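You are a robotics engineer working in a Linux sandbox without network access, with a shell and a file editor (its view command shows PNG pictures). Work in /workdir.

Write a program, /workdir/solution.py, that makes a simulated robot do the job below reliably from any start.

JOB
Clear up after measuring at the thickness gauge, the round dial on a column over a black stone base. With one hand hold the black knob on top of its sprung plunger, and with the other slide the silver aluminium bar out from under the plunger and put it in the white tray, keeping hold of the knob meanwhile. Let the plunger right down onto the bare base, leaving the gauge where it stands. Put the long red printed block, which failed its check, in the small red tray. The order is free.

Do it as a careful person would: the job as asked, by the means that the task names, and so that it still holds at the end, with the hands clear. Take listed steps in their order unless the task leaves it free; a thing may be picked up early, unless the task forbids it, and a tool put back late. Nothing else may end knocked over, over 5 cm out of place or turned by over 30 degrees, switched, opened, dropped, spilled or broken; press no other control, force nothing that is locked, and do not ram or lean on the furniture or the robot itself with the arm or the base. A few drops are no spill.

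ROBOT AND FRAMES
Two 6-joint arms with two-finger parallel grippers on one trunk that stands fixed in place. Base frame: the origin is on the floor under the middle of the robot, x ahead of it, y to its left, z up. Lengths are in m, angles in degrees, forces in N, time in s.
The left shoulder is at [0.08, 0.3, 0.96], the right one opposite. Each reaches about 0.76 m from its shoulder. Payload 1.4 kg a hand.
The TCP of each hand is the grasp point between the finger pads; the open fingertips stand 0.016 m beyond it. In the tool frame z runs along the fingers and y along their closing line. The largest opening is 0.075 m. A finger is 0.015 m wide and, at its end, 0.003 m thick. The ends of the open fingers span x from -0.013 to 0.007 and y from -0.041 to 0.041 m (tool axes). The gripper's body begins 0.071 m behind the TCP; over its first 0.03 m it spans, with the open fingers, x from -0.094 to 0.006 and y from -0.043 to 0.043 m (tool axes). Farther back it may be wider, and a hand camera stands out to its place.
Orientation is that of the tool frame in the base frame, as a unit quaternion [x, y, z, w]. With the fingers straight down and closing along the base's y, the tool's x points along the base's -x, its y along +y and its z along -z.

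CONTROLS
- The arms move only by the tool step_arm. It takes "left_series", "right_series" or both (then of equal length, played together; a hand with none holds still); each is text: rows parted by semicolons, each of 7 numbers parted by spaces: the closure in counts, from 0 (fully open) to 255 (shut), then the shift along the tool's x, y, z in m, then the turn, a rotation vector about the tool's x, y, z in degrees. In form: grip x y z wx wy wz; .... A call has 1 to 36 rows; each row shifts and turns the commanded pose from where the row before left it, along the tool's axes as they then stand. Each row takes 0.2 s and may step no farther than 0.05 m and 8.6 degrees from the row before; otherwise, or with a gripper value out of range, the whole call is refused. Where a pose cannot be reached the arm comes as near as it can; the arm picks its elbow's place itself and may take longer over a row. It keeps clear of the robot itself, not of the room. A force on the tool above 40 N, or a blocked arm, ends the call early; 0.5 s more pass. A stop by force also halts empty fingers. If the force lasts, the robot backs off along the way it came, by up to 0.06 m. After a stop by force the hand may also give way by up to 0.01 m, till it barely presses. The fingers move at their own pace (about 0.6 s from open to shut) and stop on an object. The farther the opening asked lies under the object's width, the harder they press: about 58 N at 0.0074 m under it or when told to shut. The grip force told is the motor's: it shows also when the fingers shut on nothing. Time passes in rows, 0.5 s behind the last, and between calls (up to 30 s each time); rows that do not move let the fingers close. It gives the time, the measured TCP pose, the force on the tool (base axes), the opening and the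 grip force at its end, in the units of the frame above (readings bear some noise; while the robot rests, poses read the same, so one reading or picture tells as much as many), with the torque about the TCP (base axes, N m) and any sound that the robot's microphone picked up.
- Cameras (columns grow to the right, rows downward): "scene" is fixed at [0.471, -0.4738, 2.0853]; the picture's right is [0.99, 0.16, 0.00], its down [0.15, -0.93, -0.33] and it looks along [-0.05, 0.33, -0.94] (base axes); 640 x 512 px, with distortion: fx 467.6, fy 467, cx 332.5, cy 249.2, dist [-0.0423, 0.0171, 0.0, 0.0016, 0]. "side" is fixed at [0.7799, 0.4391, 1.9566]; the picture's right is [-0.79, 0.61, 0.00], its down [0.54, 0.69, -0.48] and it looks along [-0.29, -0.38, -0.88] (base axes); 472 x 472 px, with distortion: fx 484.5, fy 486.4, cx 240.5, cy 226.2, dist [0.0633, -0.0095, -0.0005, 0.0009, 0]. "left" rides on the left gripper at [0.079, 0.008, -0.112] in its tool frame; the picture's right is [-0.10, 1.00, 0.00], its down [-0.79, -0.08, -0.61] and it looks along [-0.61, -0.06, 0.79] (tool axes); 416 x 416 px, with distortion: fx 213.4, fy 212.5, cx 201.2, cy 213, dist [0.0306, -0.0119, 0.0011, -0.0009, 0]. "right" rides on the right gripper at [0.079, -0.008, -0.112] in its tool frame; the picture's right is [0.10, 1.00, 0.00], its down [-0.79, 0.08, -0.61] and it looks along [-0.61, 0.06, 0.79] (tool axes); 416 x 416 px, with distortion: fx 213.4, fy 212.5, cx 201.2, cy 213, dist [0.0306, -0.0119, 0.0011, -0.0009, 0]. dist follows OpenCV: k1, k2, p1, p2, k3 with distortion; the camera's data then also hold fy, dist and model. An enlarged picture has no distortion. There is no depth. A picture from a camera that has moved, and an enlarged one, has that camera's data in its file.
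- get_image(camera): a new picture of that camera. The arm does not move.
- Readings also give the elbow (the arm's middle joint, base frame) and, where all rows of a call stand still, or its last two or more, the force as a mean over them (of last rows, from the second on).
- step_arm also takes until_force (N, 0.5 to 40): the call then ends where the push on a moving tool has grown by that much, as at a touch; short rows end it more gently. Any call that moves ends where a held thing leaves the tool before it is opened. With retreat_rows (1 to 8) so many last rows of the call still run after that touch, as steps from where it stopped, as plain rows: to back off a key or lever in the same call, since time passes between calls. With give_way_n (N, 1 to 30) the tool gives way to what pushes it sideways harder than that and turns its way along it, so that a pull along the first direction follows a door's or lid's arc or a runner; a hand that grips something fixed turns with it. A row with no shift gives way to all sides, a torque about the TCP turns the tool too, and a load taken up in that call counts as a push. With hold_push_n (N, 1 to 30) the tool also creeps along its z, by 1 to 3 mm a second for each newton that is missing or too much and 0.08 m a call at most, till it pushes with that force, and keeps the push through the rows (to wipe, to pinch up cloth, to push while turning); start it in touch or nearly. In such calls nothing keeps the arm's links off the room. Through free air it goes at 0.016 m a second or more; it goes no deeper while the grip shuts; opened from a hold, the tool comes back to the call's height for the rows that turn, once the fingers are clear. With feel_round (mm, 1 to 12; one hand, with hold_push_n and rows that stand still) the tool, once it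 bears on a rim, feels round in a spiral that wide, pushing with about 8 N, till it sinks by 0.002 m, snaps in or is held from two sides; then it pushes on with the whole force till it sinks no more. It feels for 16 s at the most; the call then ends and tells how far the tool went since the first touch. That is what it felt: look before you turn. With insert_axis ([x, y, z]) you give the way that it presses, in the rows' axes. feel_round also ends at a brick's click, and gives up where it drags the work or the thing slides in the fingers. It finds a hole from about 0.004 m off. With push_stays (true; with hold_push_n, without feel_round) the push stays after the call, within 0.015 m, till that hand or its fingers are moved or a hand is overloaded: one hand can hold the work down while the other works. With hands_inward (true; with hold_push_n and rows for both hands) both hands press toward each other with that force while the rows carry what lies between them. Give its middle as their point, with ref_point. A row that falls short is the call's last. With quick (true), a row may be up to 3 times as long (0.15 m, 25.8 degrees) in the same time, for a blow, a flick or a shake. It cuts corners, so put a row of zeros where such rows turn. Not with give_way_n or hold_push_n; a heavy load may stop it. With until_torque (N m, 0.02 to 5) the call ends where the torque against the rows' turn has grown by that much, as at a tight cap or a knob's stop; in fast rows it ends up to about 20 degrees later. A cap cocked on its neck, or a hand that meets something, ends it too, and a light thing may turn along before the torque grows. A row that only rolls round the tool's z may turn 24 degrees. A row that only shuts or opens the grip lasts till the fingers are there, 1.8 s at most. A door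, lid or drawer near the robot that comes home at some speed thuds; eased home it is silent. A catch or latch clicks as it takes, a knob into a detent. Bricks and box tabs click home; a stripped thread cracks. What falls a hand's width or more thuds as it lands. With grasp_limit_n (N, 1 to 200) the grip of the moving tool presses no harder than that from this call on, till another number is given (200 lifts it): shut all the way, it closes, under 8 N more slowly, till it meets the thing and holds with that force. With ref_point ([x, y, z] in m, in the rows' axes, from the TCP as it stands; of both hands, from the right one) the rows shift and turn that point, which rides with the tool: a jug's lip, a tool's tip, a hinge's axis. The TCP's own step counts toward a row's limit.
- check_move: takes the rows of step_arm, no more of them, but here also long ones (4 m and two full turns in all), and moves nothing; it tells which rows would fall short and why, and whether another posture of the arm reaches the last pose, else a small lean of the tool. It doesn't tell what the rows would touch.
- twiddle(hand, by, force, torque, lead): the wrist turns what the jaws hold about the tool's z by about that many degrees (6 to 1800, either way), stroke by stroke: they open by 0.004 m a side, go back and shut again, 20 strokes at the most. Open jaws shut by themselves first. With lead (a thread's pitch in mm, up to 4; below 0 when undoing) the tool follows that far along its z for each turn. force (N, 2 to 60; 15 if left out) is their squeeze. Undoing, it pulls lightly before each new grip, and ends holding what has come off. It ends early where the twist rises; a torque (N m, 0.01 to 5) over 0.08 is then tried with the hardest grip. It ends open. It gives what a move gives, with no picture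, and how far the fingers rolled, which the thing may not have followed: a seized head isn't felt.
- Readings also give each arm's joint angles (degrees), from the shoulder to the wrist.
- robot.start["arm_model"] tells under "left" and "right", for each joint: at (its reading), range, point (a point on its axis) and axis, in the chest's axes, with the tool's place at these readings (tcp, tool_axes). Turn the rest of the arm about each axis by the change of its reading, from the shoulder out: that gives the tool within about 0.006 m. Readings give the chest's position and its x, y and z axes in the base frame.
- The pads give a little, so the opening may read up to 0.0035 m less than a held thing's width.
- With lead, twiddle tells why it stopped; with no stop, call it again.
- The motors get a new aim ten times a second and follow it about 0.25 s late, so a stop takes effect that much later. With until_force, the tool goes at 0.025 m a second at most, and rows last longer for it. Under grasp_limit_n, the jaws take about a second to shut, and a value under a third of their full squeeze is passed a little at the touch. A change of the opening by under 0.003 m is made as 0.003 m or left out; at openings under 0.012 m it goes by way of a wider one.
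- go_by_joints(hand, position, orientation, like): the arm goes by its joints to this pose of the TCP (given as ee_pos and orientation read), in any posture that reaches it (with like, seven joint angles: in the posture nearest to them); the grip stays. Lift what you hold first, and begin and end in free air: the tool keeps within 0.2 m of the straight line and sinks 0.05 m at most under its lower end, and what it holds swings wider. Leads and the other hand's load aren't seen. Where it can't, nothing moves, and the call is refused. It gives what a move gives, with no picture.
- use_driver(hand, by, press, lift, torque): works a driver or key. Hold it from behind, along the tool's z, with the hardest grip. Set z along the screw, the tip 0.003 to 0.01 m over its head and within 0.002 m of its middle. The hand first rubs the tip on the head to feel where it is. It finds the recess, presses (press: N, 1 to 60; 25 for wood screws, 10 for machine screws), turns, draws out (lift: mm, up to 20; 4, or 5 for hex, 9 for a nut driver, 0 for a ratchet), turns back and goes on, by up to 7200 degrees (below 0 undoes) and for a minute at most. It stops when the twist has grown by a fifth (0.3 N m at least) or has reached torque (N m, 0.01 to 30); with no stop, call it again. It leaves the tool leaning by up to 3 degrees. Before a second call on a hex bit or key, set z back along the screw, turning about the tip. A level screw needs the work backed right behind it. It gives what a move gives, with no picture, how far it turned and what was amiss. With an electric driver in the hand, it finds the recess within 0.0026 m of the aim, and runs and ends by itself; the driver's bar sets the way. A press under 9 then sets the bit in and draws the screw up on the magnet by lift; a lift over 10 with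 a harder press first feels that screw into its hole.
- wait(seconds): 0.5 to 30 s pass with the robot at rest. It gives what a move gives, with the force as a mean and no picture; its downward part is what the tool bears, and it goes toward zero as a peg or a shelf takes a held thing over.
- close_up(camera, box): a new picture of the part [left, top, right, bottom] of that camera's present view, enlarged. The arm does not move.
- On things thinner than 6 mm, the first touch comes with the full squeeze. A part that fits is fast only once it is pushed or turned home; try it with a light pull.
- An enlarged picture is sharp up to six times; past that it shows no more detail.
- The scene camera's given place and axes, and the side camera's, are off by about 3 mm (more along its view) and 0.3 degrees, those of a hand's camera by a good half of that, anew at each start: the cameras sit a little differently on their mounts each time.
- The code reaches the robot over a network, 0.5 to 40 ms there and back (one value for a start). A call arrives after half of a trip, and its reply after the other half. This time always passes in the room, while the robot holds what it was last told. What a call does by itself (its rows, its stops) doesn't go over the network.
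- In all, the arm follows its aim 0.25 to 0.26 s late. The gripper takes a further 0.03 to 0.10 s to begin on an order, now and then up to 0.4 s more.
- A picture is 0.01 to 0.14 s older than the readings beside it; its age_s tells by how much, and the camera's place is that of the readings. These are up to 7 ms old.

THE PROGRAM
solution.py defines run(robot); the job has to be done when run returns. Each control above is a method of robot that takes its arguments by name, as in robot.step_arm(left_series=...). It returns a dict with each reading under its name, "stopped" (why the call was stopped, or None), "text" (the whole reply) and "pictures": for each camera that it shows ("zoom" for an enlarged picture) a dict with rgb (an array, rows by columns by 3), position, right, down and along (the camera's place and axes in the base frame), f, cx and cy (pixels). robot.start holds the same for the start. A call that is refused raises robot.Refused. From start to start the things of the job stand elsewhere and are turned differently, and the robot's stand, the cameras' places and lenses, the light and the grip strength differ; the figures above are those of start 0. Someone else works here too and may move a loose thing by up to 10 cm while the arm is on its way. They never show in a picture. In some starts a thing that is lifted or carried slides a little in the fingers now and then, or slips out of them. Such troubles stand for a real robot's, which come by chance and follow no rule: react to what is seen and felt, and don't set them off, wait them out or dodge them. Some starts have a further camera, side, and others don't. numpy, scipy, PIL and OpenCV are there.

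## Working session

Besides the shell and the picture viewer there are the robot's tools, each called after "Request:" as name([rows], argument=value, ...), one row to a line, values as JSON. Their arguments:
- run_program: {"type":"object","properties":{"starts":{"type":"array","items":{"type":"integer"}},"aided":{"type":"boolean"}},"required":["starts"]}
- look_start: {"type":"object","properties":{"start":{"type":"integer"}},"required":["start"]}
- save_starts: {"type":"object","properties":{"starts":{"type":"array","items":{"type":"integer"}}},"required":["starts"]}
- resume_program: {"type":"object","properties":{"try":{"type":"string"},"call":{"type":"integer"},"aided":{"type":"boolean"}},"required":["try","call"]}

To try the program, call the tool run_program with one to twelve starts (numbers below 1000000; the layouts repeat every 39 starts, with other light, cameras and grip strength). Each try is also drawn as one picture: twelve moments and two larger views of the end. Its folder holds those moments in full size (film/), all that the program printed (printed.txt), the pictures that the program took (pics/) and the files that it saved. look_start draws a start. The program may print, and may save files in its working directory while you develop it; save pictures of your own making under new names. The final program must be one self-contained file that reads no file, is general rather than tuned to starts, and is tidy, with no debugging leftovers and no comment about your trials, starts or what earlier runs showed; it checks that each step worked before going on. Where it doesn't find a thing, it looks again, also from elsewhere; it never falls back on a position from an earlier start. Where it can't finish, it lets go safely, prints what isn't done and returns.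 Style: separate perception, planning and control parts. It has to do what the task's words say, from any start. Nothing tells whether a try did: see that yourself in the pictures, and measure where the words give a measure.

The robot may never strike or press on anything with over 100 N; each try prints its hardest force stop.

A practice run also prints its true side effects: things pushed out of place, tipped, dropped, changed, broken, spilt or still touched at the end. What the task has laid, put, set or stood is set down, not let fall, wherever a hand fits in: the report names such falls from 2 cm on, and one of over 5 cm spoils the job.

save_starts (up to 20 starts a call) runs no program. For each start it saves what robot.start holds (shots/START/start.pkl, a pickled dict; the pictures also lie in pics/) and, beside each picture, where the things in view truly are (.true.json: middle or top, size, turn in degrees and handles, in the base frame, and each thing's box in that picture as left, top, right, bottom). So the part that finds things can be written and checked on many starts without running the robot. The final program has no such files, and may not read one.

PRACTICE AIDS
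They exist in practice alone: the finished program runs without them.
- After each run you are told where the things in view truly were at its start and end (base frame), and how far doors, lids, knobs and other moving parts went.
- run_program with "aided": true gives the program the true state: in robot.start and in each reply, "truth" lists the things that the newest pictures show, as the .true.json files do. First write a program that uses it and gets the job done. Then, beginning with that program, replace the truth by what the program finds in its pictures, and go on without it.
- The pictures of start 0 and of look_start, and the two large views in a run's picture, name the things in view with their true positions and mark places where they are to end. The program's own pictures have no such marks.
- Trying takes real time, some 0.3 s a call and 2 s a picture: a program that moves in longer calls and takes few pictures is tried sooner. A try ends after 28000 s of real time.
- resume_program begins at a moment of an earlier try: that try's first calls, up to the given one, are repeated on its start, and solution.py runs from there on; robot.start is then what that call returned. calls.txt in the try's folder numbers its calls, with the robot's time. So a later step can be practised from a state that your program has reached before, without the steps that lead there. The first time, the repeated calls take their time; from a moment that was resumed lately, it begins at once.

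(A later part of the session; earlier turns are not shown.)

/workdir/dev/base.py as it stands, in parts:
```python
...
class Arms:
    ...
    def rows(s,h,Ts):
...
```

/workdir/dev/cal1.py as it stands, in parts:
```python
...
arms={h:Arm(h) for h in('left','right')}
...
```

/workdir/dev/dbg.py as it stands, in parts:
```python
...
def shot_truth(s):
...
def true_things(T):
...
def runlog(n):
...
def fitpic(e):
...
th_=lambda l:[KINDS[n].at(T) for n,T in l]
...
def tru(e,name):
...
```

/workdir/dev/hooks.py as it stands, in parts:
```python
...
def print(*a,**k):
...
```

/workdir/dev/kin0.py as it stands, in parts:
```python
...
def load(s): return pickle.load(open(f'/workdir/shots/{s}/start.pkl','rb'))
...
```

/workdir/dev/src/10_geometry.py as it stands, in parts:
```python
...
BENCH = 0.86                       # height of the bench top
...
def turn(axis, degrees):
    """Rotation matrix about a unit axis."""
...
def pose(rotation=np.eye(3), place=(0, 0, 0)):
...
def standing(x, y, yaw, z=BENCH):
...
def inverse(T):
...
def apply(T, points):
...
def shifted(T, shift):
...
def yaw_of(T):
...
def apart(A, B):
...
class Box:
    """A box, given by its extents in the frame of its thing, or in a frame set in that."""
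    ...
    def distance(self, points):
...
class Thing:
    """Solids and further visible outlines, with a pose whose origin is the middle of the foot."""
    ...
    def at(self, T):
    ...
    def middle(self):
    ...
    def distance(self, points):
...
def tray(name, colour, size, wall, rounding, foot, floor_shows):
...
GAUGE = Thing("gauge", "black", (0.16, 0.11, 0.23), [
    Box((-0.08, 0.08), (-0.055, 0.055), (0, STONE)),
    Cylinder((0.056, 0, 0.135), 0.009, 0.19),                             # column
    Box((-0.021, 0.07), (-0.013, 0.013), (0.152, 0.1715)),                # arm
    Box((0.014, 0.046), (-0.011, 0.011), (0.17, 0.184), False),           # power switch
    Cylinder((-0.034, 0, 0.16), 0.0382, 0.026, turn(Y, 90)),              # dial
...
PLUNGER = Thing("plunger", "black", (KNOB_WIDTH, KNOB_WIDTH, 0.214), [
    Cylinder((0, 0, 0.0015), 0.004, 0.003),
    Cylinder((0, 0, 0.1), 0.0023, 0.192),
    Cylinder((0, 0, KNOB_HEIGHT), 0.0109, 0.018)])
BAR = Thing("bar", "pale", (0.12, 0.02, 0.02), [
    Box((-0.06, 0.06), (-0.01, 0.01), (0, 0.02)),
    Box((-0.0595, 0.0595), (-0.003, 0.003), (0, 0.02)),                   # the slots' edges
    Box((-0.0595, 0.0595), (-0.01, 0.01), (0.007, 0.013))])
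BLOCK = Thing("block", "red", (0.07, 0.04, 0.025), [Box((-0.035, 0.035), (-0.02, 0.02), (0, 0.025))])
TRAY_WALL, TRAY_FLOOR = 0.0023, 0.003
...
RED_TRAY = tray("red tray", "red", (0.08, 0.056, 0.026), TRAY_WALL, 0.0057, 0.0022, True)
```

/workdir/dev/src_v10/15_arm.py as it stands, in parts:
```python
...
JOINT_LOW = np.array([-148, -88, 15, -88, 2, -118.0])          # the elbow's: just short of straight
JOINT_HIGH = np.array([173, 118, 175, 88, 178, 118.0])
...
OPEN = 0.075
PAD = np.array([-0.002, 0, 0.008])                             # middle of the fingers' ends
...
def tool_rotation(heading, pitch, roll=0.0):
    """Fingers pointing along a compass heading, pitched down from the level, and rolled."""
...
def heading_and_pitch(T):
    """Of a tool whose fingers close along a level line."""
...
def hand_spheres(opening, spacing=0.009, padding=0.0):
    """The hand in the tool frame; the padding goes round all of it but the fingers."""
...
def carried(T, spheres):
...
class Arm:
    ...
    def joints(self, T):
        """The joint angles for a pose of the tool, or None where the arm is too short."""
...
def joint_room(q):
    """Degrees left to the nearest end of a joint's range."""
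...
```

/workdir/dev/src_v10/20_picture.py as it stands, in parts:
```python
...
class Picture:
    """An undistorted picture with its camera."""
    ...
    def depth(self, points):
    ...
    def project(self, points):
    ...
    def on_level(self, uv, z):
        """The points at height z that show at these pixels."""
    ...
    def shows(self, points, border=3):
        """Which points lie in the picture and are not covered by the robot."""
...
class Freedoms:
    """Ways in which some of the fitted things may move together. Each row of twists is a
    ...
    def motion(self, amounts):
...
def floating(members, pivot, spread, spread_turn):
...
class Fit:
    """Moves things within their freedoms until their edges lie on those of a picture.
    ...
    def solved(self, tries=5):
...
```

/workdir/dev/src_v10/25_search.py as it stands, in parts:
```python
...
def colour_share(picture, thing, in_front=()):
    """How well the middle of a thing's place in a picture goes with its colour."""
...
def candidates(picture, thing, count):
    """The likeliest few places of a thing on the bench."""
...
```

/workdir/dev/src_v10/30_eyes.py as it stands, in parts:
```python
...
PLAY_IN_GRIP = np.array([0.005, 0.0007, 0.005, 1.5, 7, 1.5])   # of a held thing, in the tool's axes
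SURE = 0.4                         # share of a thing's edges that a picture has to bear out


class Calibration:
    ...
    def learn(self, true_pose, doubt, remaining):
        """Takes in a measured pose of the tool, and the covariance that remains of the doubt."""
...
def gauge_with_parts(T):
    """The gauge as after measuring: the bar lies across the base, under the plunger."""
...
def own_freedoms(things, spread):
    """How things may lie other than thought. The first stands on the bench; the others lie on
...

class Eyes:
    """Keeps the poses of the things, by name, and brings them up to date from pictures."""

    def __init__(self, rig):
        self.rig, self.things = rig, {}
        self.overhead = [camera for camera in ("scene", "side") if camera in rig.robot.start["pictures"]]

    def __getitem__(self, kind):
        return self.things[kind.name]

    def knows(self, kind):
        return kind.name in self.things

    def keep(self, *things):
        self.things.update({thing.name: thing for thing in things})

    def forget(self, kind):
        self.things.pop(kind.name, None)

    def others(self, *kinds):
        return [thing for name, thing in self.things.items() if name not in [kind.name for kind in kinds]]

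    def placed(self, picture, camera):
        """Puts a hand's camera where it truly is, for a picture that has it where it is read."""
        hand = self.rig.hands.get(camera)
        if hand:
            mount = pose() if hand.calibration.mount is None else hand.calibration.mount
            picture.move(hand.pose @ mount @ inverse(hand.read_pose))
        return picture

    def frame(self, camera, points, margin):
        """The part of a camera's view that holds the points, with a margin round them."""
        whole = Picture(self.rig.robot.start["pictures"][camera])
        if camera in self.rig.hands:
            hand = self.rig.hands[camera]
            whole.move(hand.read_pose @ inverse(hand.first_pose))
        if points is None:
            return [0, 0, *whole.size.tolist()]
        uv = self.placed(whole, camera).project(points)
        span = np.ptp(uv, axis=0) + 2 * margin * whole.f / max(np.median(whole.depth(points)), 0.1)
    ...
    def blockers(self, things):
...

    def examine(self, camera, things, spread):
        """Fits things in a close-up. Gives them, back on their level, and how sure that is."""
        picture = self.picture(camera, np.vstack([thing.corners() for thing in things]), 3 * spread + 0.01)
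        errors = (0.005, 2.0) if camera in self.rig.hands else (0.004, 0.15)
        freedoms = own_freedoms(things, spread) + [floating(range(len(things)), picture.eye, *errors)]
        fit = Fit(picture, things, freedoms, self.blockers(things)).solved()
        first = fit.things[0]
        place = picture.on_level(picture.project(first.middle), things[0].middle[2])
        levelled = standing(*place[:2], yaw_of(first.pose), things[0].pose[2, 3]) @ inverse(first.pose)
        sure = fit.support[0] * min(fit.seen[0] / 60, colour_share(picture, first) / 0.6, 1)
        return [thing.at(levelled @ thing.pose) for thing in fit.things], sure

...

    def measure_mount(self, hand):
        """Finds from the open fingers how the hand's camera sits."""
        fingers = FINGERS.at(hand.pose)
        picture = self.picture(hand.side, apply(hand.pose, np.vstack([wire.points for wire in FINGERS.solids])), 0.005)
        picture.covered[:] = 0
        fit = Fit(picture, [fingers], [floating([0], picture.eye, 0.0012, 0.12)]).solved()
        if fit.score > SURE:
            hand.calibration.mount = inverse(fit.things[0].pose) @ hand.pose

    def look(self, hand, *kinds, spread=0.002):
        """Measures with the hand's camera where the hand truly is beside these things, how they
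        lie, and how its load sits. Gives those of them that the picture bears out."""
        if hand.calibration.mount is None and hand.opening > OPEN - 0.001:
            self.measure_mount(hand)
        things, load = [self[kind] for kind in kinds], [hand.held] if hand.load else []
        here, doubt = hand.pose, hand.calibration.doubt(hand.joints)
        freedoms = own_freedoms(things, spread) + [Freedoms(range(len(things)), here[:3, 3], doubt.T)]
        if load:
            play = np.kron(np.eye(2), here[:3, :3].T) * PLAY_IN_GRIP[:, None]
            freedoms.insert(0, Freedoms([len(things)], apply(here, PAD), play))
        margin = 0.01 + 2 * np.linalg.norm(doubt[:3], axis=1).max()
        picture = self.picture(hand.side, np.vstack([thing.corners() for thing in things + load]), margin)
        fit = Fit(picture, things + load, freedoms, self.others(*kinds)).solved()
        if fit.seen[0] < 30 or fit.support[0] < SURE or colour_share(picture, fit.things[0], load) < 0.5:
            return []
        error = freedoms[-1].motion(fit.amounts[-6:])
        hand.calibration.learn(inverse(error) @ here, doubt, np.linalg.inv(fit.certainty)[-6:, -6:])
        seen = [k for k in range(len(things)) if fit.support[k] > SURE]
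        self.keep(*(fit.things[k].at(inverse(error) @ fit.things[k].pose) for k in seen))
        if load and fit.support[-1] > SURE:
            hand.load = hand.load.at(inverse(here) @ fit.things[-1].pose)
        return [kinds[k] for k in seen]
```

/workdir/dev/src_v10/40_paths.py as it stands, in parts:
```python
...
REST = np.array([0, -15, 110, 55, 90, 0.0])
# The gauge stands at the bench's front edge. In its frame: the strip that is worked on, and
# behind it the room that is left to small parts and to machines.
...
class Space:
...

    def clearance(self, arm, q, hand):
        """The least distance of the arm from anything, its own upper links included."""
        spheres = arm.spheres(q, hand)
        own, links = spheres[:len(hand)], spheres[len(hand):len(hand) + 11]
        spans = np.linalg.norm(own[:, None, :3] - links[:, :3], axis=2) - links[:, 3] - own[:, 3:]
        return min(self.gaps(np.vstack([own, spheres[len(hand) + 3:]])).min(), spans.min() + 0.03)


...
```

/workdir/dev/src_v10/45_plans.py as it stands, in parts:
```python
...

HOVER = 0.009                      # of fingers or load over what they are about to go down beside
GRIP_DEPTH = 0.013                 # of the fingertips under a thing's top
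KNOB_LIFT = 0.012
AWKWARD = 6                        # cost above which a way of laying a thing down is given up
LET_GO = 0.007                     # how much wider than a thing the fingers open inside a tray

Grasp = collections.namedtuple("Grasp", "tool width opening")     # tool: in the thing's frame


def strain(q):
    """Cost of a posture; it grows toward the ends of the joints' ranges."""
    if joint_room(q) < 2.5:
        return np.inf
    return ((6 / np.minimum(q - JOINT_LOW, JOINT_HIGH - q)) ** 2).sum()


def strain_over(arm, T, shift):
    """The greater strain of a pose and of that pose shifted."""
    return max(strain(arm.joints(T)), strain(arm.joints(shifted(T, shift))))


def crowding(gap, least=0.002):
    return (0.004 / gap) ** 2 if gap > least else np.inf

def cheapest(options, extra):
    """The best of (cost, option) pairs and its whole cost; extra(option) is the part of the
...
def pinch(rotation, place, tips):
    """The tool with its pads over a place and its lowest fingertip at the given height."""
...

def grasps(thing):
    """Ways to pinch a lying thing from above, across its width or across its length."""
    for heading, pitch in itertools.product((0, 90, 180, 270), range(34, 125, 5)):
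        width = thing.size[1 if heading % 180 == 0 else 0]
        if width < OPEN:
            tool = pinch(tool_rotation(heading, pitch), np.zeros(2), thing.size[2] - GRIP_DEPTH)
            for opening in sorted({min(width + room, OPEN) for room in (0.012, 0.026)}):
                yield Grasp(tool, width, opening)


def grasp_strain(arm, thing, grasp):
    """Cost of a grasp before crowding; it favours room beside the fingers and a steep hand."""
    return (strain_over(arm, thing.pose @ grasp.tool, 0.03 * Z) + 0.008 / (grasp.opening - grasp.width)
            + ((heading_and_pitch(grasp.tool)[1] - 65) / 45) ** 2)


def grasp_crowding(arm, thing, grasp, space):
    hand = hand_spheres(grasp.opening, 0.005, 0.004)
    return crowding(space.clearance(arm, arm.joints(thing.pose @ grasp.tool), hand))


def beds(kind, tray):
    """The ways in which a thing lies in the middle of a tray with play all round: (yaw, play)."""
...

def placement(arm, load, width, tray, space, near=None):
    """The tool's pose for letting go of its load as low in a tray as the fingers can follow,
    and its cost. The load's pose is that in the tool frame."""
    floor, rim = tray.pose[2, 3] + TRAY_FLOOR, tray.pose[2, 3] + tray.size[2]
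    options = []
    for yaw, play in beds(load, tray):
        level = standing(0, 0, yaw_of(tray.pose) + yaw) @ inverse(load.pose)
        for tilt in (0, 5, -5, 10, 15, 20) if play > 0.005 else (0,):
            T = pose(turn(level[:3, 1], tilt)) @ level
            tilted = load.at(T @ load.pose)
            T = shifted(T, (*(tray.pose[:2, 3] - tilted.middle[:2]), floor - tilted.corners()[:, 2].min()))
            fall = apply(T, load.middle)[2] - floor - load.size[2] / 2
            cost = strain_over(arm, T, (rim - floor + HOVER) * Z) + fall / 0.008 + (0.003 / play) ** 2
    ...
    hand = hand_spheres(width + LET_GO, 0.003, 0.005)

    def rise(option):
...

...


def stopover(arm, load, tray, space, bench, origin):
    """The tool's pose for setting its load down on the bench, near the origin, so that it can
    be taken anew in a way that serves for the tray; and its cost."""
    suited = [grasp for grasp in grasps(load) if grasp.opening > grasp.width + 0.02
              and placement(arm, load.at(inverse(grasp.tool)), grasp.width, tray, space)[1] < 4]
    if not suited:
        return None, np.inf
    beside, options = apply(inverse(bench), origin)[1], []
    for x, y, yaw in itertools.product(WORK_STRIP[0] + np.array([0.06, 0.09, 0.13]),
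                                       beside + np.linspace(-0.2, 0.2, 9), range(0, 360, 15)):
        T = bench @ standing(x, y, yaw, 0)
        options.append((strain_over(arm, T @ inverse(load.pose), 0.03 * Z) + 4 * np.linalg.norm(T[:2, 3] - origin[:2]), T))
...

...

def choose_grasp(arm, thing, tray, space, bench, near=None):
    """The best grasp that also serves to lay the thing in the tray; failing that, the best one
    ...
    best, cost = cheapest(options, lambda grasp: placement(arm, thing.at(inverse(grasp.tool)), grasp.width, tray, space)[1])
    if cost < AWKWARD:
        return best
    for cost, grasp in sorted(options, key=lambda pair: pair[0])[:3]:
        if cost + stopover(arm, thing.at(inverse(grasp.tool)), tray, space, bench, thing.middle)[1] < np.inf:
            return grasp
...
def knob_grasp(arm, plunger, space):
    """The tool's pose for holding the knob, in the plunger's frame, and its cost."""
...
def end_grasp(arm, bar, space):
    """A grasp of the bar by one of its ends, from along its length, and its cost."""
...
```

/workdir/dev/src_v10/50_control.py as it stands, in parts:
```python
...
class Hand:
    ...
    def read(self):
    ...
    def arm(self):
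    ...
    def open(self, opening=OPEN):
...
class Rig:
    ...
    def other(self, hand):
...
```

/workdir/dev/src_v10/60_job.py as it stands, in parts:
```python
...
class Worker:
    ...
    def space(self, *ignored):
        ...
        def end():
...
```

```bash
cd /workdir/dev; python - <<'E'
def sub(f,a,b):
    s=open(f).read();assert s.count(a)==1,(f,a,s.count(a));open(f,'w').write(s.replace(a,b))
def cut(f,a,b,new):
    s=open(f).read();i=s.index(a);j=len(s) if b is None else s.index(b,i);open(f,'w').write(s[:i]+new+s[j:])
e='src/30_eyes.py'
sub(e,'''SURE = 0.4                         # share of a thing's edges that a picture has to bear out
''','''LIKELY, SURE, CERTAIN = 0.4, 0.5, 0.62     # shares of a thing's edges that a picture bears out
''')
cut(e,'class Eyes:','    def placed(','''class Eyes:
    """Keeps the poses of the things, by name, and brings them up to date from pictures."""

    def __init__(self, rig):
        self.rig, self.things = rig, {}
        self.doubted = set()       # names of the things that may have gone from their poses
        self.bench = None          # pose of the bench's front edge
        self.overhead = [camera for camera in ("scene", "side") if camera in rig.robot.start["pictures"]]

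    def __getitem__(self, kind):
        return self.things[kind.name]

    def knows(self, kind):
        return kind.name in self.things

    def trusts(self, kind):
        return self.knows(kind) and kind.name not in self.doubted

    def keep(self, *things):
        self.things.update({thing.name: thing for thing in things})
        self.doubted -= {thing.name for thing in things}

    def doubt(self, kind):
        self.doubted.add(kind.name)

    def forget(self, kind):
        self.things.pop(kind.name, None)

    def others(self, *kinds):
        return [thing for name, thing in self.things.items() if name not in [kind.name for kind in kinds]]

''')
cut(e,'    def examine(','    def measure_mount(','''    def exposed(self, camera, thing):
        """Whether a fixed camera has a thing in view, past the robot."""
        whole, corners = Picture(self.rig.robot.start["pictures"][camera]), thing.corners()
        spheres = np.vstack([hand.spheres() for hand in self.rig.hands.values()])
        spans = np.linalg.norm(whole.project(corners)[:, None] - whole.project(spheres[:, :3]), axis=2)
        free = (spans > (spheres[:, 3] + 0.01) * whole.f / whole.depth(spheres[:, :3])).all(1)
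        return (free & whole.shows(corners)).mean() > 0.8

    def examine(self, camera, guess):
        """Fits a thing in a close-up. Gives it, back on the bench, with its parts, and how sure that is."""
        things = gauge_with_parts(guess.pose) if guess.name == GAUGE.name else [guess]
        picture = self.picture(camera, np.vstack([thing.corners() for thing in things]), 0.034)
        errors = (0.005, 2.0) if camera in self.rig.hands else (0.004, 0.15)
        freedoms = own_freedoms(things, 0.008) + [floating(range(len(things)), picture.eye, *errors)]
        fit = Fit(picture, things, freedoms, self.blockers(things)).solved()
        first = fit.things[0]
        place = picture.on_level(picture.project(first.middle), guess.middle[2])
        levelled = standing(*place[:2], yaw_of(first.pose), guess.pose[2, 3]) @ inverse(first.pose)
        sure = fit.support[0] * min(fit.seen[0] / 60, colour_share(picture, first) / 0.6, 1)
        if guess.name == BLOCK.name and sure > SURE:
            hollow = Fit(picture, [RED_TRAY.at(first.pose)], [floating([0], first.middle, 0.004, 2)]).solved()
            sure *= hollow.support[0] < SURE
        return [thing.at(levelled @ thing.pose) for thing in fit.things], sure

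    def search(self, kind, camera):
        """Looks for a thing all over the bench."""
        best, surest = None, SURE
        taken = [other.middle[:2] for other in self.others(kind, PLUNGER) if self.trusts(other)]
        for guess in candidates(self.picture(camera), kind, 8):
            if all(np.linalg.norm(guess.middle[:2] - place) > 0.03 for place in taken):
                things, sure = self.examine(camera, guess)
                if sure > surest:
                    best, surest = things, sure
                if surest > CERTAIN:
                    break
        if best:
            self.keep(*best)
        return bool(best)

    def find(self, kind):
        """Checks from above that a thing is where it was, else searches for it. A thing that the
        robot covers is taken to have stayed, unless it is in doubt."""
        if self.knows(kind):
            for camera in self.overhead:
                if self.exposed(camera, self[kind]):
                    things, sure = self.examine(camera, self[kind])
                    if sure > SURE:
                        if not self.trusts(kind) or apart(things[0].pose, self[kind].pose)[0] > 0.015:
                            self.keep(*things)
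                        return True
                    self.doubt(kind)
        return self.trusts(kind) or any(self.search(kind, camera) for camera in self.overhead)

''')
sub(e,"if fit.score > SURE:","if fit.score > LIKELY:")
cut(e,'        freedoms = own_freedoms(things, spread) + [Freedoms(',None,'''        freedoms = own_freedoms(things, spread) + [Freedoms(range(len(things)), here[:3, 3], doubt.T)]
        margin = 0.01 + 2 * np.linalg.norm(doubt[:3], axis=1).max()
        picture = self.picture(hand.side, np.vstack([thing.corners() for thing in things + load]), margin)

        def fitted(looseness):
            play = np.kron(np.eye(2), here[:3, :3].T) * looseness * PLAY_IN_GRIP[:, None]
            in_grip = [Freedoms([len(things)], apply(here, PAD), play) for _ in load]
            return Fit(picture, things + load, in_grip + freedoms, self.others(*kinds)).solved()

        fit = fitted(0.2)
        if load and fit.support[-1] < 0.75:
            loose = fitted(1.0)
            fit = loose if loose.support[-1] > fit.support[-1] + 0.2 else fit
        if fit.seen[0] < 30 or fit.support[0] < LIKELY or colour_share(picture, fit.things[0], load) < 0.5:
            return []
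        error = freedoms[-1].motion(fit.amounts[-6:])
        hand.calibration.learn(inverse(error) @ here, doubt, np.linalg.inv(fit.certainty)[-6:, -6:])
        seen = [k for k in range(len(things)) if fit.support[k] > LIKELY]
        self.keep(*(fit.things[k].at(inverse(error) @ fit.things[k].pose) for k in seen))
        if load and fit.support[-1] > LIKELY:
            hand.load = hand.load.at(inverse(here) @ fit.things[-1].pose)
        return [kinds[k] for k in seen]


''')
E
cat > v7.py <<'E'
from dbg import *
for r in('010_start8','010_start0','010_start3','010_start12','009','008_start8','008_start0','008_start3','008_start12'):
  for k,e in enumerate(runlog(r)['fits']):
    if len(e['end'])==2 and e['fr'][0][0]==[1] and len(e['fr'][0][2])==6 and e['fr'][0][2][:,3:].max()>0 and abs(np.linalg.norm(e['fr'][0][2][4])-7)<.1:
        out=[]
        for sc in(0.2,1):
            fr=[Freedoms(*f) for f in e['fr']];fr[0].twists=fr[0].twists*sc
            F=Fit(fitpic(e),th_(e['start']),fr,th_(e['bl'])).solved()
            a,b=F.things;ta,tb=tru(e,a.name),tru(e,b.name)
            R=e['hands'][e['cam']][0];ax=np.array([np.cross(R[:3,1],Z),R[:3,1],Z])
            est=ax@((b.middle-a.middle)-(np.array(tb['centre'])-ta['centre'])) if ta and tb else np.zeros(3)
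            out.append('%.2f %s %s tilt %.0f'%(F.score,np.round(F.support,2),np.round(1000*est,1),F.amounts[4]*7*sc))
        print(r[-3:],k,e['end'][1][0],' | '.join(out))
E
export OMP_NUM_THREADS=1 OPENBLAS_NUM_THREADS=1; python v7.py
```

```text
rt8 10 block 0.66 [0.69 0.7 ] [ 0.1 -0.7  1.1] tilt -0 | 0.68 [0.67 0.85] [ 0.  -0.5  2. ] tilt 1
rt8 11 block 0.70 [0.69 0.79] [-2.2 -0.6  1.5] tilt 0 | 0.72 [0.7  0.86] [-2.4 -0.7  1.5] tilt 0
rt8 21 block 0.67 [0.66 0.82] [ 0.4 -0.3 -0. ] tilt -0 | 0.69 [0.66 0.86] [ 0.8 -0.1 -0.1] tilt -0
rt8 22 block 0.70 [0.66 0.88] [ 0.4 -0.1  1.3] tilt -0 | 0.70 [0.67 0.88] [-1.2 -0.4  2. ] tilt 0
rt8 23 block 0.69 [0.67 0.82] [-3.  -0.8  1.5] tilt 0 | 0.69 [0.67 0.82] [-2.6 -0.7  1.4] tilt 0
rt8 33 block 0.69 [0.68 0.82] [ 1.1 -0.7 -0.3] tilt -0 | 0.71 [0.68 0.88] [ 1.9 -0.7 -0.8] tilt -1
rt8 34 block 0.69 [0.64 0.87] [ 1.6 -0.2 -0.5] tilt 0 | 0.69 [0.64 0.88] [ 1.6 -0.1 -0.5] tilt 0
rt8 69 bar 0.57 [0.61 0.46] [-1.8 -1.6  0.2] tilt -0 | 0.57 [0.61 0.36] [-2.1 -1.7  1.2] tilt 4
rt8 70 bar 0.53 [0.55 0.55] [-0.9  0.8 -1. ] tilt -0 | 0.55 [0.55 0.67] [-0.1  1.2  0.3] tilt 1
rt0 19 block 0.75 [0.81 0.77] [ 0.9  0.2 -2. ] tilt -0 | 0.72 [0.71 0.85] [ 1.9  0.4 -2.4] tilt -0
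rt0 20 block 0.67 [0.64 0.8 ] [ 2.5  0.8 -1.2] tilt 0 | 0.67 [0.64 0.8 ] [ 2.4  0.8 -1.2] tilt 0
rt0 21 block 0.66 [0.62 0.8 ] [ 3.   0.7 -0.8] tilt -0 | 0.66 [0.63 0.78] [ 2.5  0.5 -0.4] tilt 0
rt0 34 bar 0.58 [0.61 0.53] [-1.7  0.3  1. ] tilt -0 | 0.59 [0.61 0.59] [-2.3  0.3  6.1] tilt -2
rt0 35 bar 0.57 [0.59 0.61] [-2.3  0.6  7.2] tilt 0 | 0.58 [0.59 0.66] [-2.3  0.4  3.9] tilt 1
rt3 18 block 0.77 [0.77 0.9 ] [1.1 0.7 0.3] tilt -1 | 0.81 [0.77 0.96] [1.7 1.  0.2] tilt -1
rt3 19 block 0.79 [0.75 0.89] [ 0.5  0.1 -0.3] tilt -0 | 0.80 [0.75 0.93] [ 1.3  0.1 -2.7] tilt 7
rt3 20 block 0.79 [0.76 0.89] [ 2.3 -0.3 -2.4] tilt 0 | 0.80 [0.76 0.91] [ 2.4 -0.2 -2.4] tilt 0
rt3 21 block 0.77 [0.75 0.88] [ 3.2  0.  -2. ] tilt 0 | 0.79 [0.75 0.95] [ 1.9 -0.1  0.4] tilt -7
rt3 22 block 0.77 [0.73 0.89] [ 0.9 -0.1 -0.7] tilt -0 | 0.79 [0.74 0.93] [ 1.9 -0.1 -3.2] tilt 7
rt3 23 block 0.80 [0.76 0.9 ] [ 2.8 -0.1 -2.5] tilt -0 | 0.80 [0.76 0.91] [ 2.9 -0.  -2.5] tilt -0
rt3 24 block 0.78 [0.76 0.87] [ 1.2 -0.8 -2.2] tilt 0 | 0.81 [0.77 0.95] [ 2.2  0.2 -1.2] tilt -7
rt3 26 block 0.78 [0.74 0.95] [1.8 0.3 0.1] tilt -0 | 0.78 [0.74 0.96] [1.8 0.2 0.1] tilt -0
rt3 27 block 0.78 [0.73 0.91] [0.2 0.1 0.2] tilt -0 | 0.78 [0.72 0.92] [ 1.6  0.4 -2.3] tilt 7
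rt3 28 block 0.77 [0.73 0.9 ] [ 2.5  0.3 -2.3] tilt -0 | 0.77 [0.73 0.9 ] [ 2.3  0.2 -2.3] tilt -0
t12 10 block 0.63 [0.63 0.74] [ 1.1  0.8 -0.4] tilt 0 | 0.66 [0.62 0.84] [ 1.6  1.  -0.6] tilt -0
t12 11 block 0.72 [0.74 0.76] [ 0.8 -0.2 -0.2] tilt 0 | 0.74 [0.74 0.8 ] [ 1.2  0.1 -0.3] tilt -0
t12 30 bar 0.50 [0.53 0.43] [-0.1 -0.6  0.1] tilt 0 | 0.55 [0.57 0.48] [ 0.  -0.3  1.3] tilt 2
t12 31 bar 0.57 [0.61 0.32] [-0.1  1.4  1. ] tilt -0 | 0.58 [0.61 0.31] [-0.1  1.4  0.5] tilt 0
```

```bash
cd /workdir/dev; python - <<'E'
def sub(f,a,b):
    s=open(f).read();assert s.count(a)==1,(f,a,s.count(a));open(f,'w').write(s.replace(a,b))
def cut(f,a,b,new):
    s=open(f).read();i=s.index(a);j=len(s) if b is None else s.index(b,i);open(f,'w').write(s[:i]+new+s[j:])
p='src/40_paths.py'
cut(p,'# The gauge stands at the bench','    def clearance(','''# In the frame of the bench's front edge: the bench, and the room behind the strip that is worked
# on, which is left to small parts and to machines.
WORK_STRIP = 0.29
FURNITURE = Thing("furniture", None, (3, 3, 0), [Box((0, 1), (-1.2, 1.2), (-BENCH, 0))])
BACK_OF_BENCH = Thing("back of the bench", None, (3, 3, 0), [
    Box((WORK_STRIP, 1), (-1.2, 1.2), (0, 0.045)), Box((0.4, 1), (-1.2, 1.2), (0, 0.5))])


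class Space:
    """What an arm has to keep clear of: the bench, things, and the other arm. The pose of the
    bench's front edge may still be unknown."""

    def __init__(self, things, bench, other=None):
        self.things, self.bench = things, bench
        self.fixed = [] if bench is None else [FURNITURE.at(bench), BACK_OF_BENCH.at(bench)]
        self.other = None if other is None else other[other[:, 3] > 0]

    def gaps(self, spheres):
        centres, radii = spheres[:, :3], spheres[:, 3]
        gaps = np.min([thing.distance(centres) for thing in self.fixed] or [centres[:, 2] - BENCH], axis=0)
        for thing in self.things:
            near = np.linalg.norm(centres - thing.middle, axis=1) < np.linalg.norm(thing.size) / 2 + 0.1
            if near.any():
                gaps[near] = np.minimum(gaps[near], thing.distance(centres[near]))
        if self.other is not None:
            spans = np.linalg.norm(centres[:, None] - self.other[:, :3], axis=2) - self.other[:, 3]
            gaps = np.minimum(gaps, spans.min(1))
        return gaps - radii

''')
p='src/45_plans.py'
cut(p,'HOVER = 0.009','def strain_over(','''HOVER = 0.009                      # of fingers or load over what they are about to go down beside
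GRIP_DEPTH = 0.013                 # of the fingertips under a thing's top
KNOB_LIFT = 0.012
AWKWARD = 8                        # cost above which a way of laying a thing down is given up
LET_GO = 0.005                     # how much wider than a thing the fingers open over a tray
SNUG = 0.004                       # play under which a thing goes into a tray nose first
COMFORT = np.array([6, 6, 14, 6, 6, 6])        # degrees of room at which a joint costs 1

# tool: the tool's pose in the thing's frame.
Grasp = collections.namedtuple("Grasp", "tool width opening")
# The load's poses in the tray's frame as it passes the rim and as it is let go, and what the hand
# may miss them by, along its heading and across it.
Berth = collections.namedtuple("Berth", "entry release tolerance")


def strain(q):
    """Cost of a posture; it grows toward the ends of the joints' ranges."""
    if joint_room(q) < 2.5:
        return np.inf
    return ((COMFORT / (q - JOINT_LOW)) ** 2 + (COMFORT.min() / (JOINT_HIGH - q)) ** 2).sum()


''')
cut(p,'def grasps(thing):','def grasp_crowding(','''def grasps(thing):
    """Ways to pinch a lying thing from above: across its length, or across its width at the
    middle or toward the nearer end."""
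    length, width, height = thing.size
    for heading, pitch in itertools.product((0, 90, 180, 270), range(34, 125, 5)):
        span, offsets = (length, [0]) if heading % 180 else (width, [0, 0.27 * length] if pitch < 60 else [0])
        for offset in offsets if span < OPEN else ():
            tool = pinch(tool_rotation(heading, pitch), -offset * turn(Z, heading)[:2, 0], height - GRIP_DEPTH)
            for opening in sorted({min(span + room, OPEN) for room in (0.012, 0.026)}):
                yield Grasp(tool, span, opening)


def grasp_strain(arm, thing, grasp):
    """Cost of a grasp before crowding; it favours room beside the fingers, a steep hand and the
    thing's middle."""
    return (strain_over(arm, thing.pose @ grasp.tool, 0.04 * Z) + 0.008 / (grasp.opening - grasp.width)
            + ((heading_and_pitch(grasp.tool)[1] - 65) / 45) ** 2 + 20 * abs(apply(grasp.tool, PAD)[0]))


''')
cut(p,'def placement(','def stopover(','''def berths(load, tray):
    """Ways to lower the load, whose pose is that in the tool frame, to the floor of a tray: its
    pose there, the way back up, and the hand's tolerance. A snug fit is entered nose first and on
    a slant, so that the nose finds the wall."""
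    by_ends = abs(load.pose[1, 0]) > 0.7
    for yaw, play in beds(load, tray):
        if play > SNUG:
            tilts, slant, tolerance = range(-20, 21, 5), 0, (min(play / 3, 0.003),) * 2
        elif by_ends:
            tilts, slant, tolerance = (0,), 0, (0.002, play / 3)
        else:
            tilts, slant, tolerance = (-12, 12), 0.5, (0.0017, 0.0013)
        for tilt in tilts:
            lying = load.at(pose(turn(Z, yaw) @ turn(Y, tilt)))
            nose = slant * np.sign(tilt) * turn(Z, yaw)[:, 0]
            place = (*-lying.middle[:2], TRAY_FLOOR - lying.corners()[:, 2].min())
            yield shifted(lying.pose, place + 0.018 * nose), Z - nose, tolerance


def placement(arm, load, width, tray, space, near=None):
    """The best berth in which the load is let go as low as the fingers can follow, and its cost."""
    to_tool, depth, options = inverse(load.pose), tray.size[2] - TRAY_FLOOR, []
    for lying, way, tolerance in berths(load, tray):
        T, up = tray.pose @ lying @ to_tool, tray.pose[:3, :3] @ way
        fall = load.at(lying).middle[2] - TRAY_FLOOR - load.size[2] / 2
        cost = strain_over(arm, T, depth * up + 2 * HOVER * Z) + fall / 0.008 + (0.0008 / min(tolerance)) ** 2
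        options.append((cost + (0 if near is None else apart(T, near)[1] / 15), (T, up, lying, way, tolerance)))
    hand = hand_spheres(width + LET_GO, 0.003, 0.005)

    def rise(option):
        spheres, up = carried(option[0], hand), np.r_[option[1], 0]
        return next((height for height in np.arange(0, 0.017, 0.001)
                     if space.gaps(spheres + height * up).min() > 0.0025), np.inf)

    best, cost = cheapest(options, lambda option: rise(option) / 0.008)
    if best is None:
        return None, cost
    lying, way, tolerance = best[2:]
    return Berth(shifted(lying, depth * way), shifted(lying, rise(best) * way), tolerance), cost


''')
sub(p,'def stopover(arm, load, tray, space, bench, origin):','def stopover(arm, load, tray, space, origin):')
sub(p,'''grasp.width, tray, space)[1] < 4]''','''grasp.width, tray, space)[1] < 0.8 * AWKWARD]''')
sub(p,'''    suited = [grasp for grasp in grasps(load) if grasp.opening > grasp.width + 0.02
''','''    suited = [grasp for grasp in grasps(load) if grasp.opening >= min(grasp.width + 0.02, OPEN)
''')
sub(p,'''apply(inverse(bench), origin)[1], []
    for x, y, yaw in itertools.product(WORK_STRIP[0] + np.array([0.06, 0.09, 0.13]),
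                                       beside + np.linspace(-0.2, 0.2, 9), range(0, 360, 15)):
        T = bench @ standing(x, y, yaw, 0)''','''apply(inverse(space.bench), origin)[1], []
    for x, y, yaw in itertools.product((0.06, 0.09, 0.13), beside + np.linspace(-0.2, 0.2, 9), range(0, 360, 15)):
        T = space.bench @ standing(x, y, yaw, 0)''')
sub(p,'def choose_grasp(arm, thing, tray, space, bench, near=None):','def choose_grasp(arm, thing, tray, space, near=None):')
sub(p,'tray, space, bench, thing.middle)','tray, space, thing.middle)')
sub(p,'''    if cost < AWKWARD:
        return best''','''    if cost < 1.2 * AWKWARD:
        return best''')
E
cat > p1.py <<'E'
from cal1 import *
def setup(s):
    o=true_things(shot_truth(s));bench=o['gauge'].pose@pose(place=(-0.08,0,0))
    return o,lambda *n:Space([v for k,v in o.items() if k not in n],bench)
R,L=arms['right'],arms['left']
def blk(o,sp):
    out=''
    g=choose_grasp(R,o['block'],o['red tray'],sp('block'))
    if not g: return 'blk NONE'+' '*44
    ld=BLOCK.at(inverse(g.tool));b,c=placement(R,ld,g.width,o['red tray'],sp('block'))
    out+='c%4.1f '%c+'w%2.0f p%3.0f x%3.0f room %2.0f'%(g.width*1000,heading_and_pitch(g.tool)[1],1000*apply(g.tool,PAD)[0],joint_room(R.joints(o['block'].pose@g.tool)))
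    if c>AWKWARD:
        T,c=stopover(R,ld,o['red tray'],sp('block'),o['block'].middle);return out+' STOP %.1f %s '%(c,T is not None and np.round(T[:2,3],2))
    T=o['red tray'].pose@b.release@g.tool
    return out+' > p%3.0f room %2.0f fall %2.0f'%(heading_and_pitch(T)[1],joint_room(R.joints(T)),1000*(BLOCK.at(b.release).middle[2]-0.0155))
if __name__=='__main__':
  for s in range(int(sys.argv[1]),39,2):
    o,sp=setup(s);t=time.time();out=f'{s:2d} '+blk(o,sp)
    k,c=knob_grasp(R,o['plunger'],sp('plunger'));out+=' | knob %.1f'%c
    g,c=end_grasp(L,o['bar'],sp('bar'))
    if g:
        out+=' | bar c%.1f p%2.0f x%3.0f room %2.0f'%(c,heading_and_pitch(g.tool)[1],g.tool[0,3]*1000,joint_room(L.joints(o['bar'].pose@g.tool)))
        tl=shifted(g.tool,-0.032*np.sign(g.tool[0,3])*X);ld=BAR.at(inverse(tl))
        b,c=placement(L,ld,0.02,o['white tray'],sp('bar'))
        if b: T=o['white tray'].pose@b.release@tl
        out+=' NO PLACE' if b is None else ' > c%.1f p%2.0f room %2.0f fall %2.0f'%(c,heading_and_pitch(T)[1],joint_room(L.joints(T)),1000*(BAR.at(b.release).middle[2]-0.013))
    else: out+=' | bar NONE'
    print(out,'%.1fs'%(time.time()-t))
E
export OMP_NUM_THREADS=1 OPENBLAS_NUM_THREADS=1; (python p1.py 0 > /tmp/a.txt & python p1.py 1 > /tmp/b.txt; wait); sort -n /tmp/a.txt /tmp/b.txt
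```

```text
 0 c 2.3 w40 p 59 x  0 room 18 > p 47 room 45 fall 14 | knob 0.1 | bar c0.9 p40 x-55 room 41 > c0.8 p45 room 57 fall  5 1.3s
 1 c 5.7 w70 p 39 x  0 room 61 > p 39 room 22 fall 13 | knob 0.2 | bar c1.0 p38 x-56 room 24 > c0.8 p43 room 70 fall  5 0.3s
 2 c 2.1 w40 p 44 x  0 room 71 > p 32 room 39 fall 13 | knob 0.1 | bar c0.8 p38 x-52 room 40 > c0.8 p43 room 58 fall  5 1.2s
 3 c 2.9 w70 p 44 x  0 room 50 > p 44 room 17 fall 13 | knob 0.1 | bar c0.9 p40 x-55 room 41 > c0.8 p45 room 63 fall  5 0.4s
 4 c 2.6 w40 p 34 x  0 room 61 > p 22 room 32 fall 13 | knob 0.1 | bar NONE 0.3s
 5 c 2.9 w70 p 64 x  0 room 47 > p 64 room 17 fall 13 | knob 0.2 | bar c1.0 p40 x-55 room 28 > c0.8 p45 room 65 fall  5 0.7s
 6 c 2.2 w40 p 44 x  0 room 69 > p 32 room 35 fall 13 | knob 0.2 | bar c1.0 p40 x-55 room 28 > c0.8 p45 room 53 fall  5 1.5s
 7 blk NONE                                             | knob 0.1 | bar NONE 0.9s
 8 c 2.1 w40 p 44 x  0 room 65 > p 32 room 35 fall 13 | knob 0.1 | bar c0.9 p40 x-55 room 35 > c0.8 p45 room 74 fall  5 1.5s
 9 c 1.6 w40 p 49 x 19 room 31 > p 61 room 42 fall  9 | knob 0.1 | bar c0.7 p38 x-56 room 37 > c0.8 p43 room 61 fall  5 1.3s
10 c 1.7 w40 p 54 x-19 room 50 > p 66 room 34 fall  9 | knob 0.1 | bar NONE 1.9s
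11 c 2.5 w70 p 49 x  0 room 47 > p 49 room 65 fall 13 | knob 0.1 | bar c0.7 p38 x-56 room 37 > c0.8 p43 room 62 fall  5 0.5s
12 c inf w70 p 59 x  0 room 58 STOP 0.7 [ 0.54 -0.22]  | knob 0.1 | bar c0.7 p38 x-56 room 37 > c0.8 p43 room 63 fall  5 5.8s
13 c 2.2 w40 p 44 x  0 room 73 > p 32 room 52 fall 13 | knob 0.2 | bar NONE 0.8s
14 c 1.6 w40 p 49 x-19 room 75 > p 61 room 47 fall  9 | knob 0.1 | bar c0.9 p40 x-55 room 41 > c0.8 p45 room 60 fall  5 1.4s
15 c 2.5 w70 p 44 x  0 room 48 > p 44 room 68 fall 13 | knob 0.2 | bar c1.0 p40 x-55 room 28 > c0.8 p45 room 58 fall  5 0.4s
16 c 2.7 w70 p 39 x  0 room 44 > p 39 room 36 fall 13 | knob 0.2 | bar c2.1 p38 x-48 room 17 > c0.8 p43 room 61 fall  5 0.5s
17 blk NONE                                             | knob 0.1 | bar NONE 0.0s
18 c 2.3 w40 p 49 x  0 room 39 > p 37 room 40 fall 14 | knob 0.1 | bar c0.7 p38 x-56 room 37 > c2.3 p38 room 30 fall 11 1.3s
19 c inf w70 p 49 x  0 room 52 STOP 1.0 [ 0.58 -0.36]  | knob 0.1 | bar c0.9 p40 x-55 room 41 > c0.8 p45 room 68 fall  5 6.6s
20 c 1.7 w40 p 54 x-19 room 46 > p 66 room 27 fall  9 | knob 0.1 | bar c0.7 p38 x-56 room 37 > c0.8 p43 room 59 fall  5 1.9s
21 c 2.1 w40 p 44 x  0 room 39 > p 32 room 72 fall 13 | knob 0.1 | bar c0.7 p38 x-56 room 37 > c0.8 p43 room 61 fall  5 0.7s
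22 c 2.1 w40 p 44 x  0 room 74 > p 32 room 48 fall 13 | knob 0.2 | bar c1.0 p38 x-56 room 24 > c0.9 p43 room 55 fall  5 1.2s
23 c 2.1 w40 p 44 x  0 room 58 > p 32 room 61 fall 13 | knob 0.2 | bar c1.0 p38 x-56 room 24 > c1.2 p43 room 42 fall  6 1.0s
24 c 2.1 w40 p 44 x  0 room 72 > p 32 room 67 fall 13 | knob 0.2 | bar c1.1 p40 x-55 room 22 > c0.8 p45 room 67 fall  5 1.2s
25 c 2.2 w40 p 59 x  0 room 46 > p 47 room 60 fall 14 | knob 0.1 | bar c0.9 p40 x-55 room 35 > c0.8 p45 room 61 fall  5 1.8s
26 c inf w70 p 59 x  0 room 50 STOP 0.8 [ 0.57 -0.22]  | knob 0.1 | bar c0.9 p40 x-55 room 41 > c0.8 p45 room 61 fall  5 5.5s
27 c 2.2 w40 p 44 x  0 room 79 > p 32 room 45 fall 13 | knob 0.2 | bar c1.1 p40 x-55 room 22 > c0.8 p45 room 78 fall  5 0.9s
28 c 2.6 w70 p 54 x  0 room 67 > p 54 room 51 fall 13 | knob 0.1 | bar c0.9 p40 x-55 room 41 > c0.8 p45 room 65 fall  5 0.5s
29 c 1.7 w40 p 49 x-19 room 65 > p 61 room 43 fall  9 | knob 0.2 | bar c0.8 p38 x-56 room 28 > c0.8 p43 room 65 fall  5 1.4s
30 c 1.6 w40 p 49 x 19 room 23 > p 61 room 49 fall  9 | knob 0.2 | bar NONE 1.2s
31 c 1.7 w40 p 49 x-19 room 30 > p 61 room 43 fall  9 | knob 0.1 | bar c0.9 p40 x-55 room 35 > c0.8 p45 room 64 fall  5 1.6s
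32 blk NONE                                             | knob 0.1 | bar NONE 1.0s
33 c 2.1 w40 p 44 x  0 room 46 > p 32 room 39 fall 13 | knob 0.1 | bar c0.7 p38 x-56 room 37 > c0.8 p43 room 77 fall  5 1.8s
34 c 2.5 w70 p 49 x  0 room 56 > p 49 room 58 fall 13 | knob 0.1 | bar c0.7 p38 x-56 room 40 > c0.9 p43 room 55 fall  5 0.6s
35 c 2.6 w70 p 54 x  0 room 65 > p 54 room 51 fall 13 | knob 0.2 | bar c2.1 p38 x-48 room 17 > c0.8 p43 room 55 fall  5 0.8s
36 blk NONE                                             | knob 0.2 | bar c1.7 p36 x-48 room 18 > c1.0 p41 room 43 fall  5 0.2s
37 c 1.6 w40 p 54 x-19 room 59 > p 66 room 40 fall  9 | knob 0.1 | bar c0.8 p38 x-52 room 37 > c0.8 p43 room 65 fall  5 1.7s
38 blk NONE                                             | knob 0.1 | bar c0.9 p38 x-56 room 29 > c0.9 p43 room 57 fall  5 0.2s
```

```bash
cd /workdir/dev; cat > p2.py <<'E'
from p1 import *
for s in map(int,sys.argv[1:]):
    o,sp=setup(s);b=o['block'];rows=[]
    for g in grasps(b):
        q=R.joints(b.pose@g.tool)
        if q is None or g.opening<min(g.width+.02,OPEN): continue
        c=grasp_strain(R,b,g)
        if joint_room(q)>-3:
            rows.append((c,'%d w%.0f h%4.0f p%4.0f x%3.0f c%.1f crowd %.1f'%(s,g.width*1000,*heading_and_pitch(b.pose@g.tool),1000*apply(g.tool,PAD)[0],c,grasp_crowding(R,b,g,sp('block')))+str(np.round(q)),g))
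    for c,t,g in [r for r in sorted(rows,key=lambda r:r[0]) if r[2].width<.05][:5]: print(t,'place %.1f'%placement(R,BLOCK.at(inverse(g.tool)),g.width,o['red tray'],sp('block'))[1])
E
export OMP_NUM_THREADS=1 OPENBLAS_NUM_THREADS=1; python p2.py 12 19 26 36 38 1
```

```text
12 w40 h -90 p 119 x  0 c3.4 crowd 0.1[-4. 56. 53. 74. 61. 85.] place inf
12 w40 h -90 p 124 x  0 c3.5 crowd 0.4[-5. 57. 53. 74. 56. 83.] place inf
12 w40 h -90 p 114 x  0 c3.7 crowd 0.1[-3. 55. 52. 74. 66. 87.] place inf
12 w40 h -90 p 109 x  0 c4.8 crowd 0.1[-1. 54. 52. 75. 71. 89.] place inf
12 w40 h -90 p  74 x  0 cinf crowd 0.1[ 11.  60.  33.  90. 106. 101.] place 2.4
26 w40 h -59 p  44 x  0 c1.0 crowd inf[ 19.  53.  53.  61. 135.  73.] place 2.1
26 w40 h -59 p  39 x  0 c1.0 crowd inf[ 20.  52.  57.  58. 140.  74.] place 2.3
26 w40 h -59 p  34 x  0 c1.0 crowd inf[ 22.  52.  60.  55. 145.  74.] place 2.2
26 w40 h -59 p  49 x  0 c1.1 crowd inf[ 17.  54.  49.  65. 130.  72.] place 2.2
26 w40 h -59 p  44 x-19 c1.4 crowd inf[ 21.  53.  54.  63. 135.  76.] place 1.8
```

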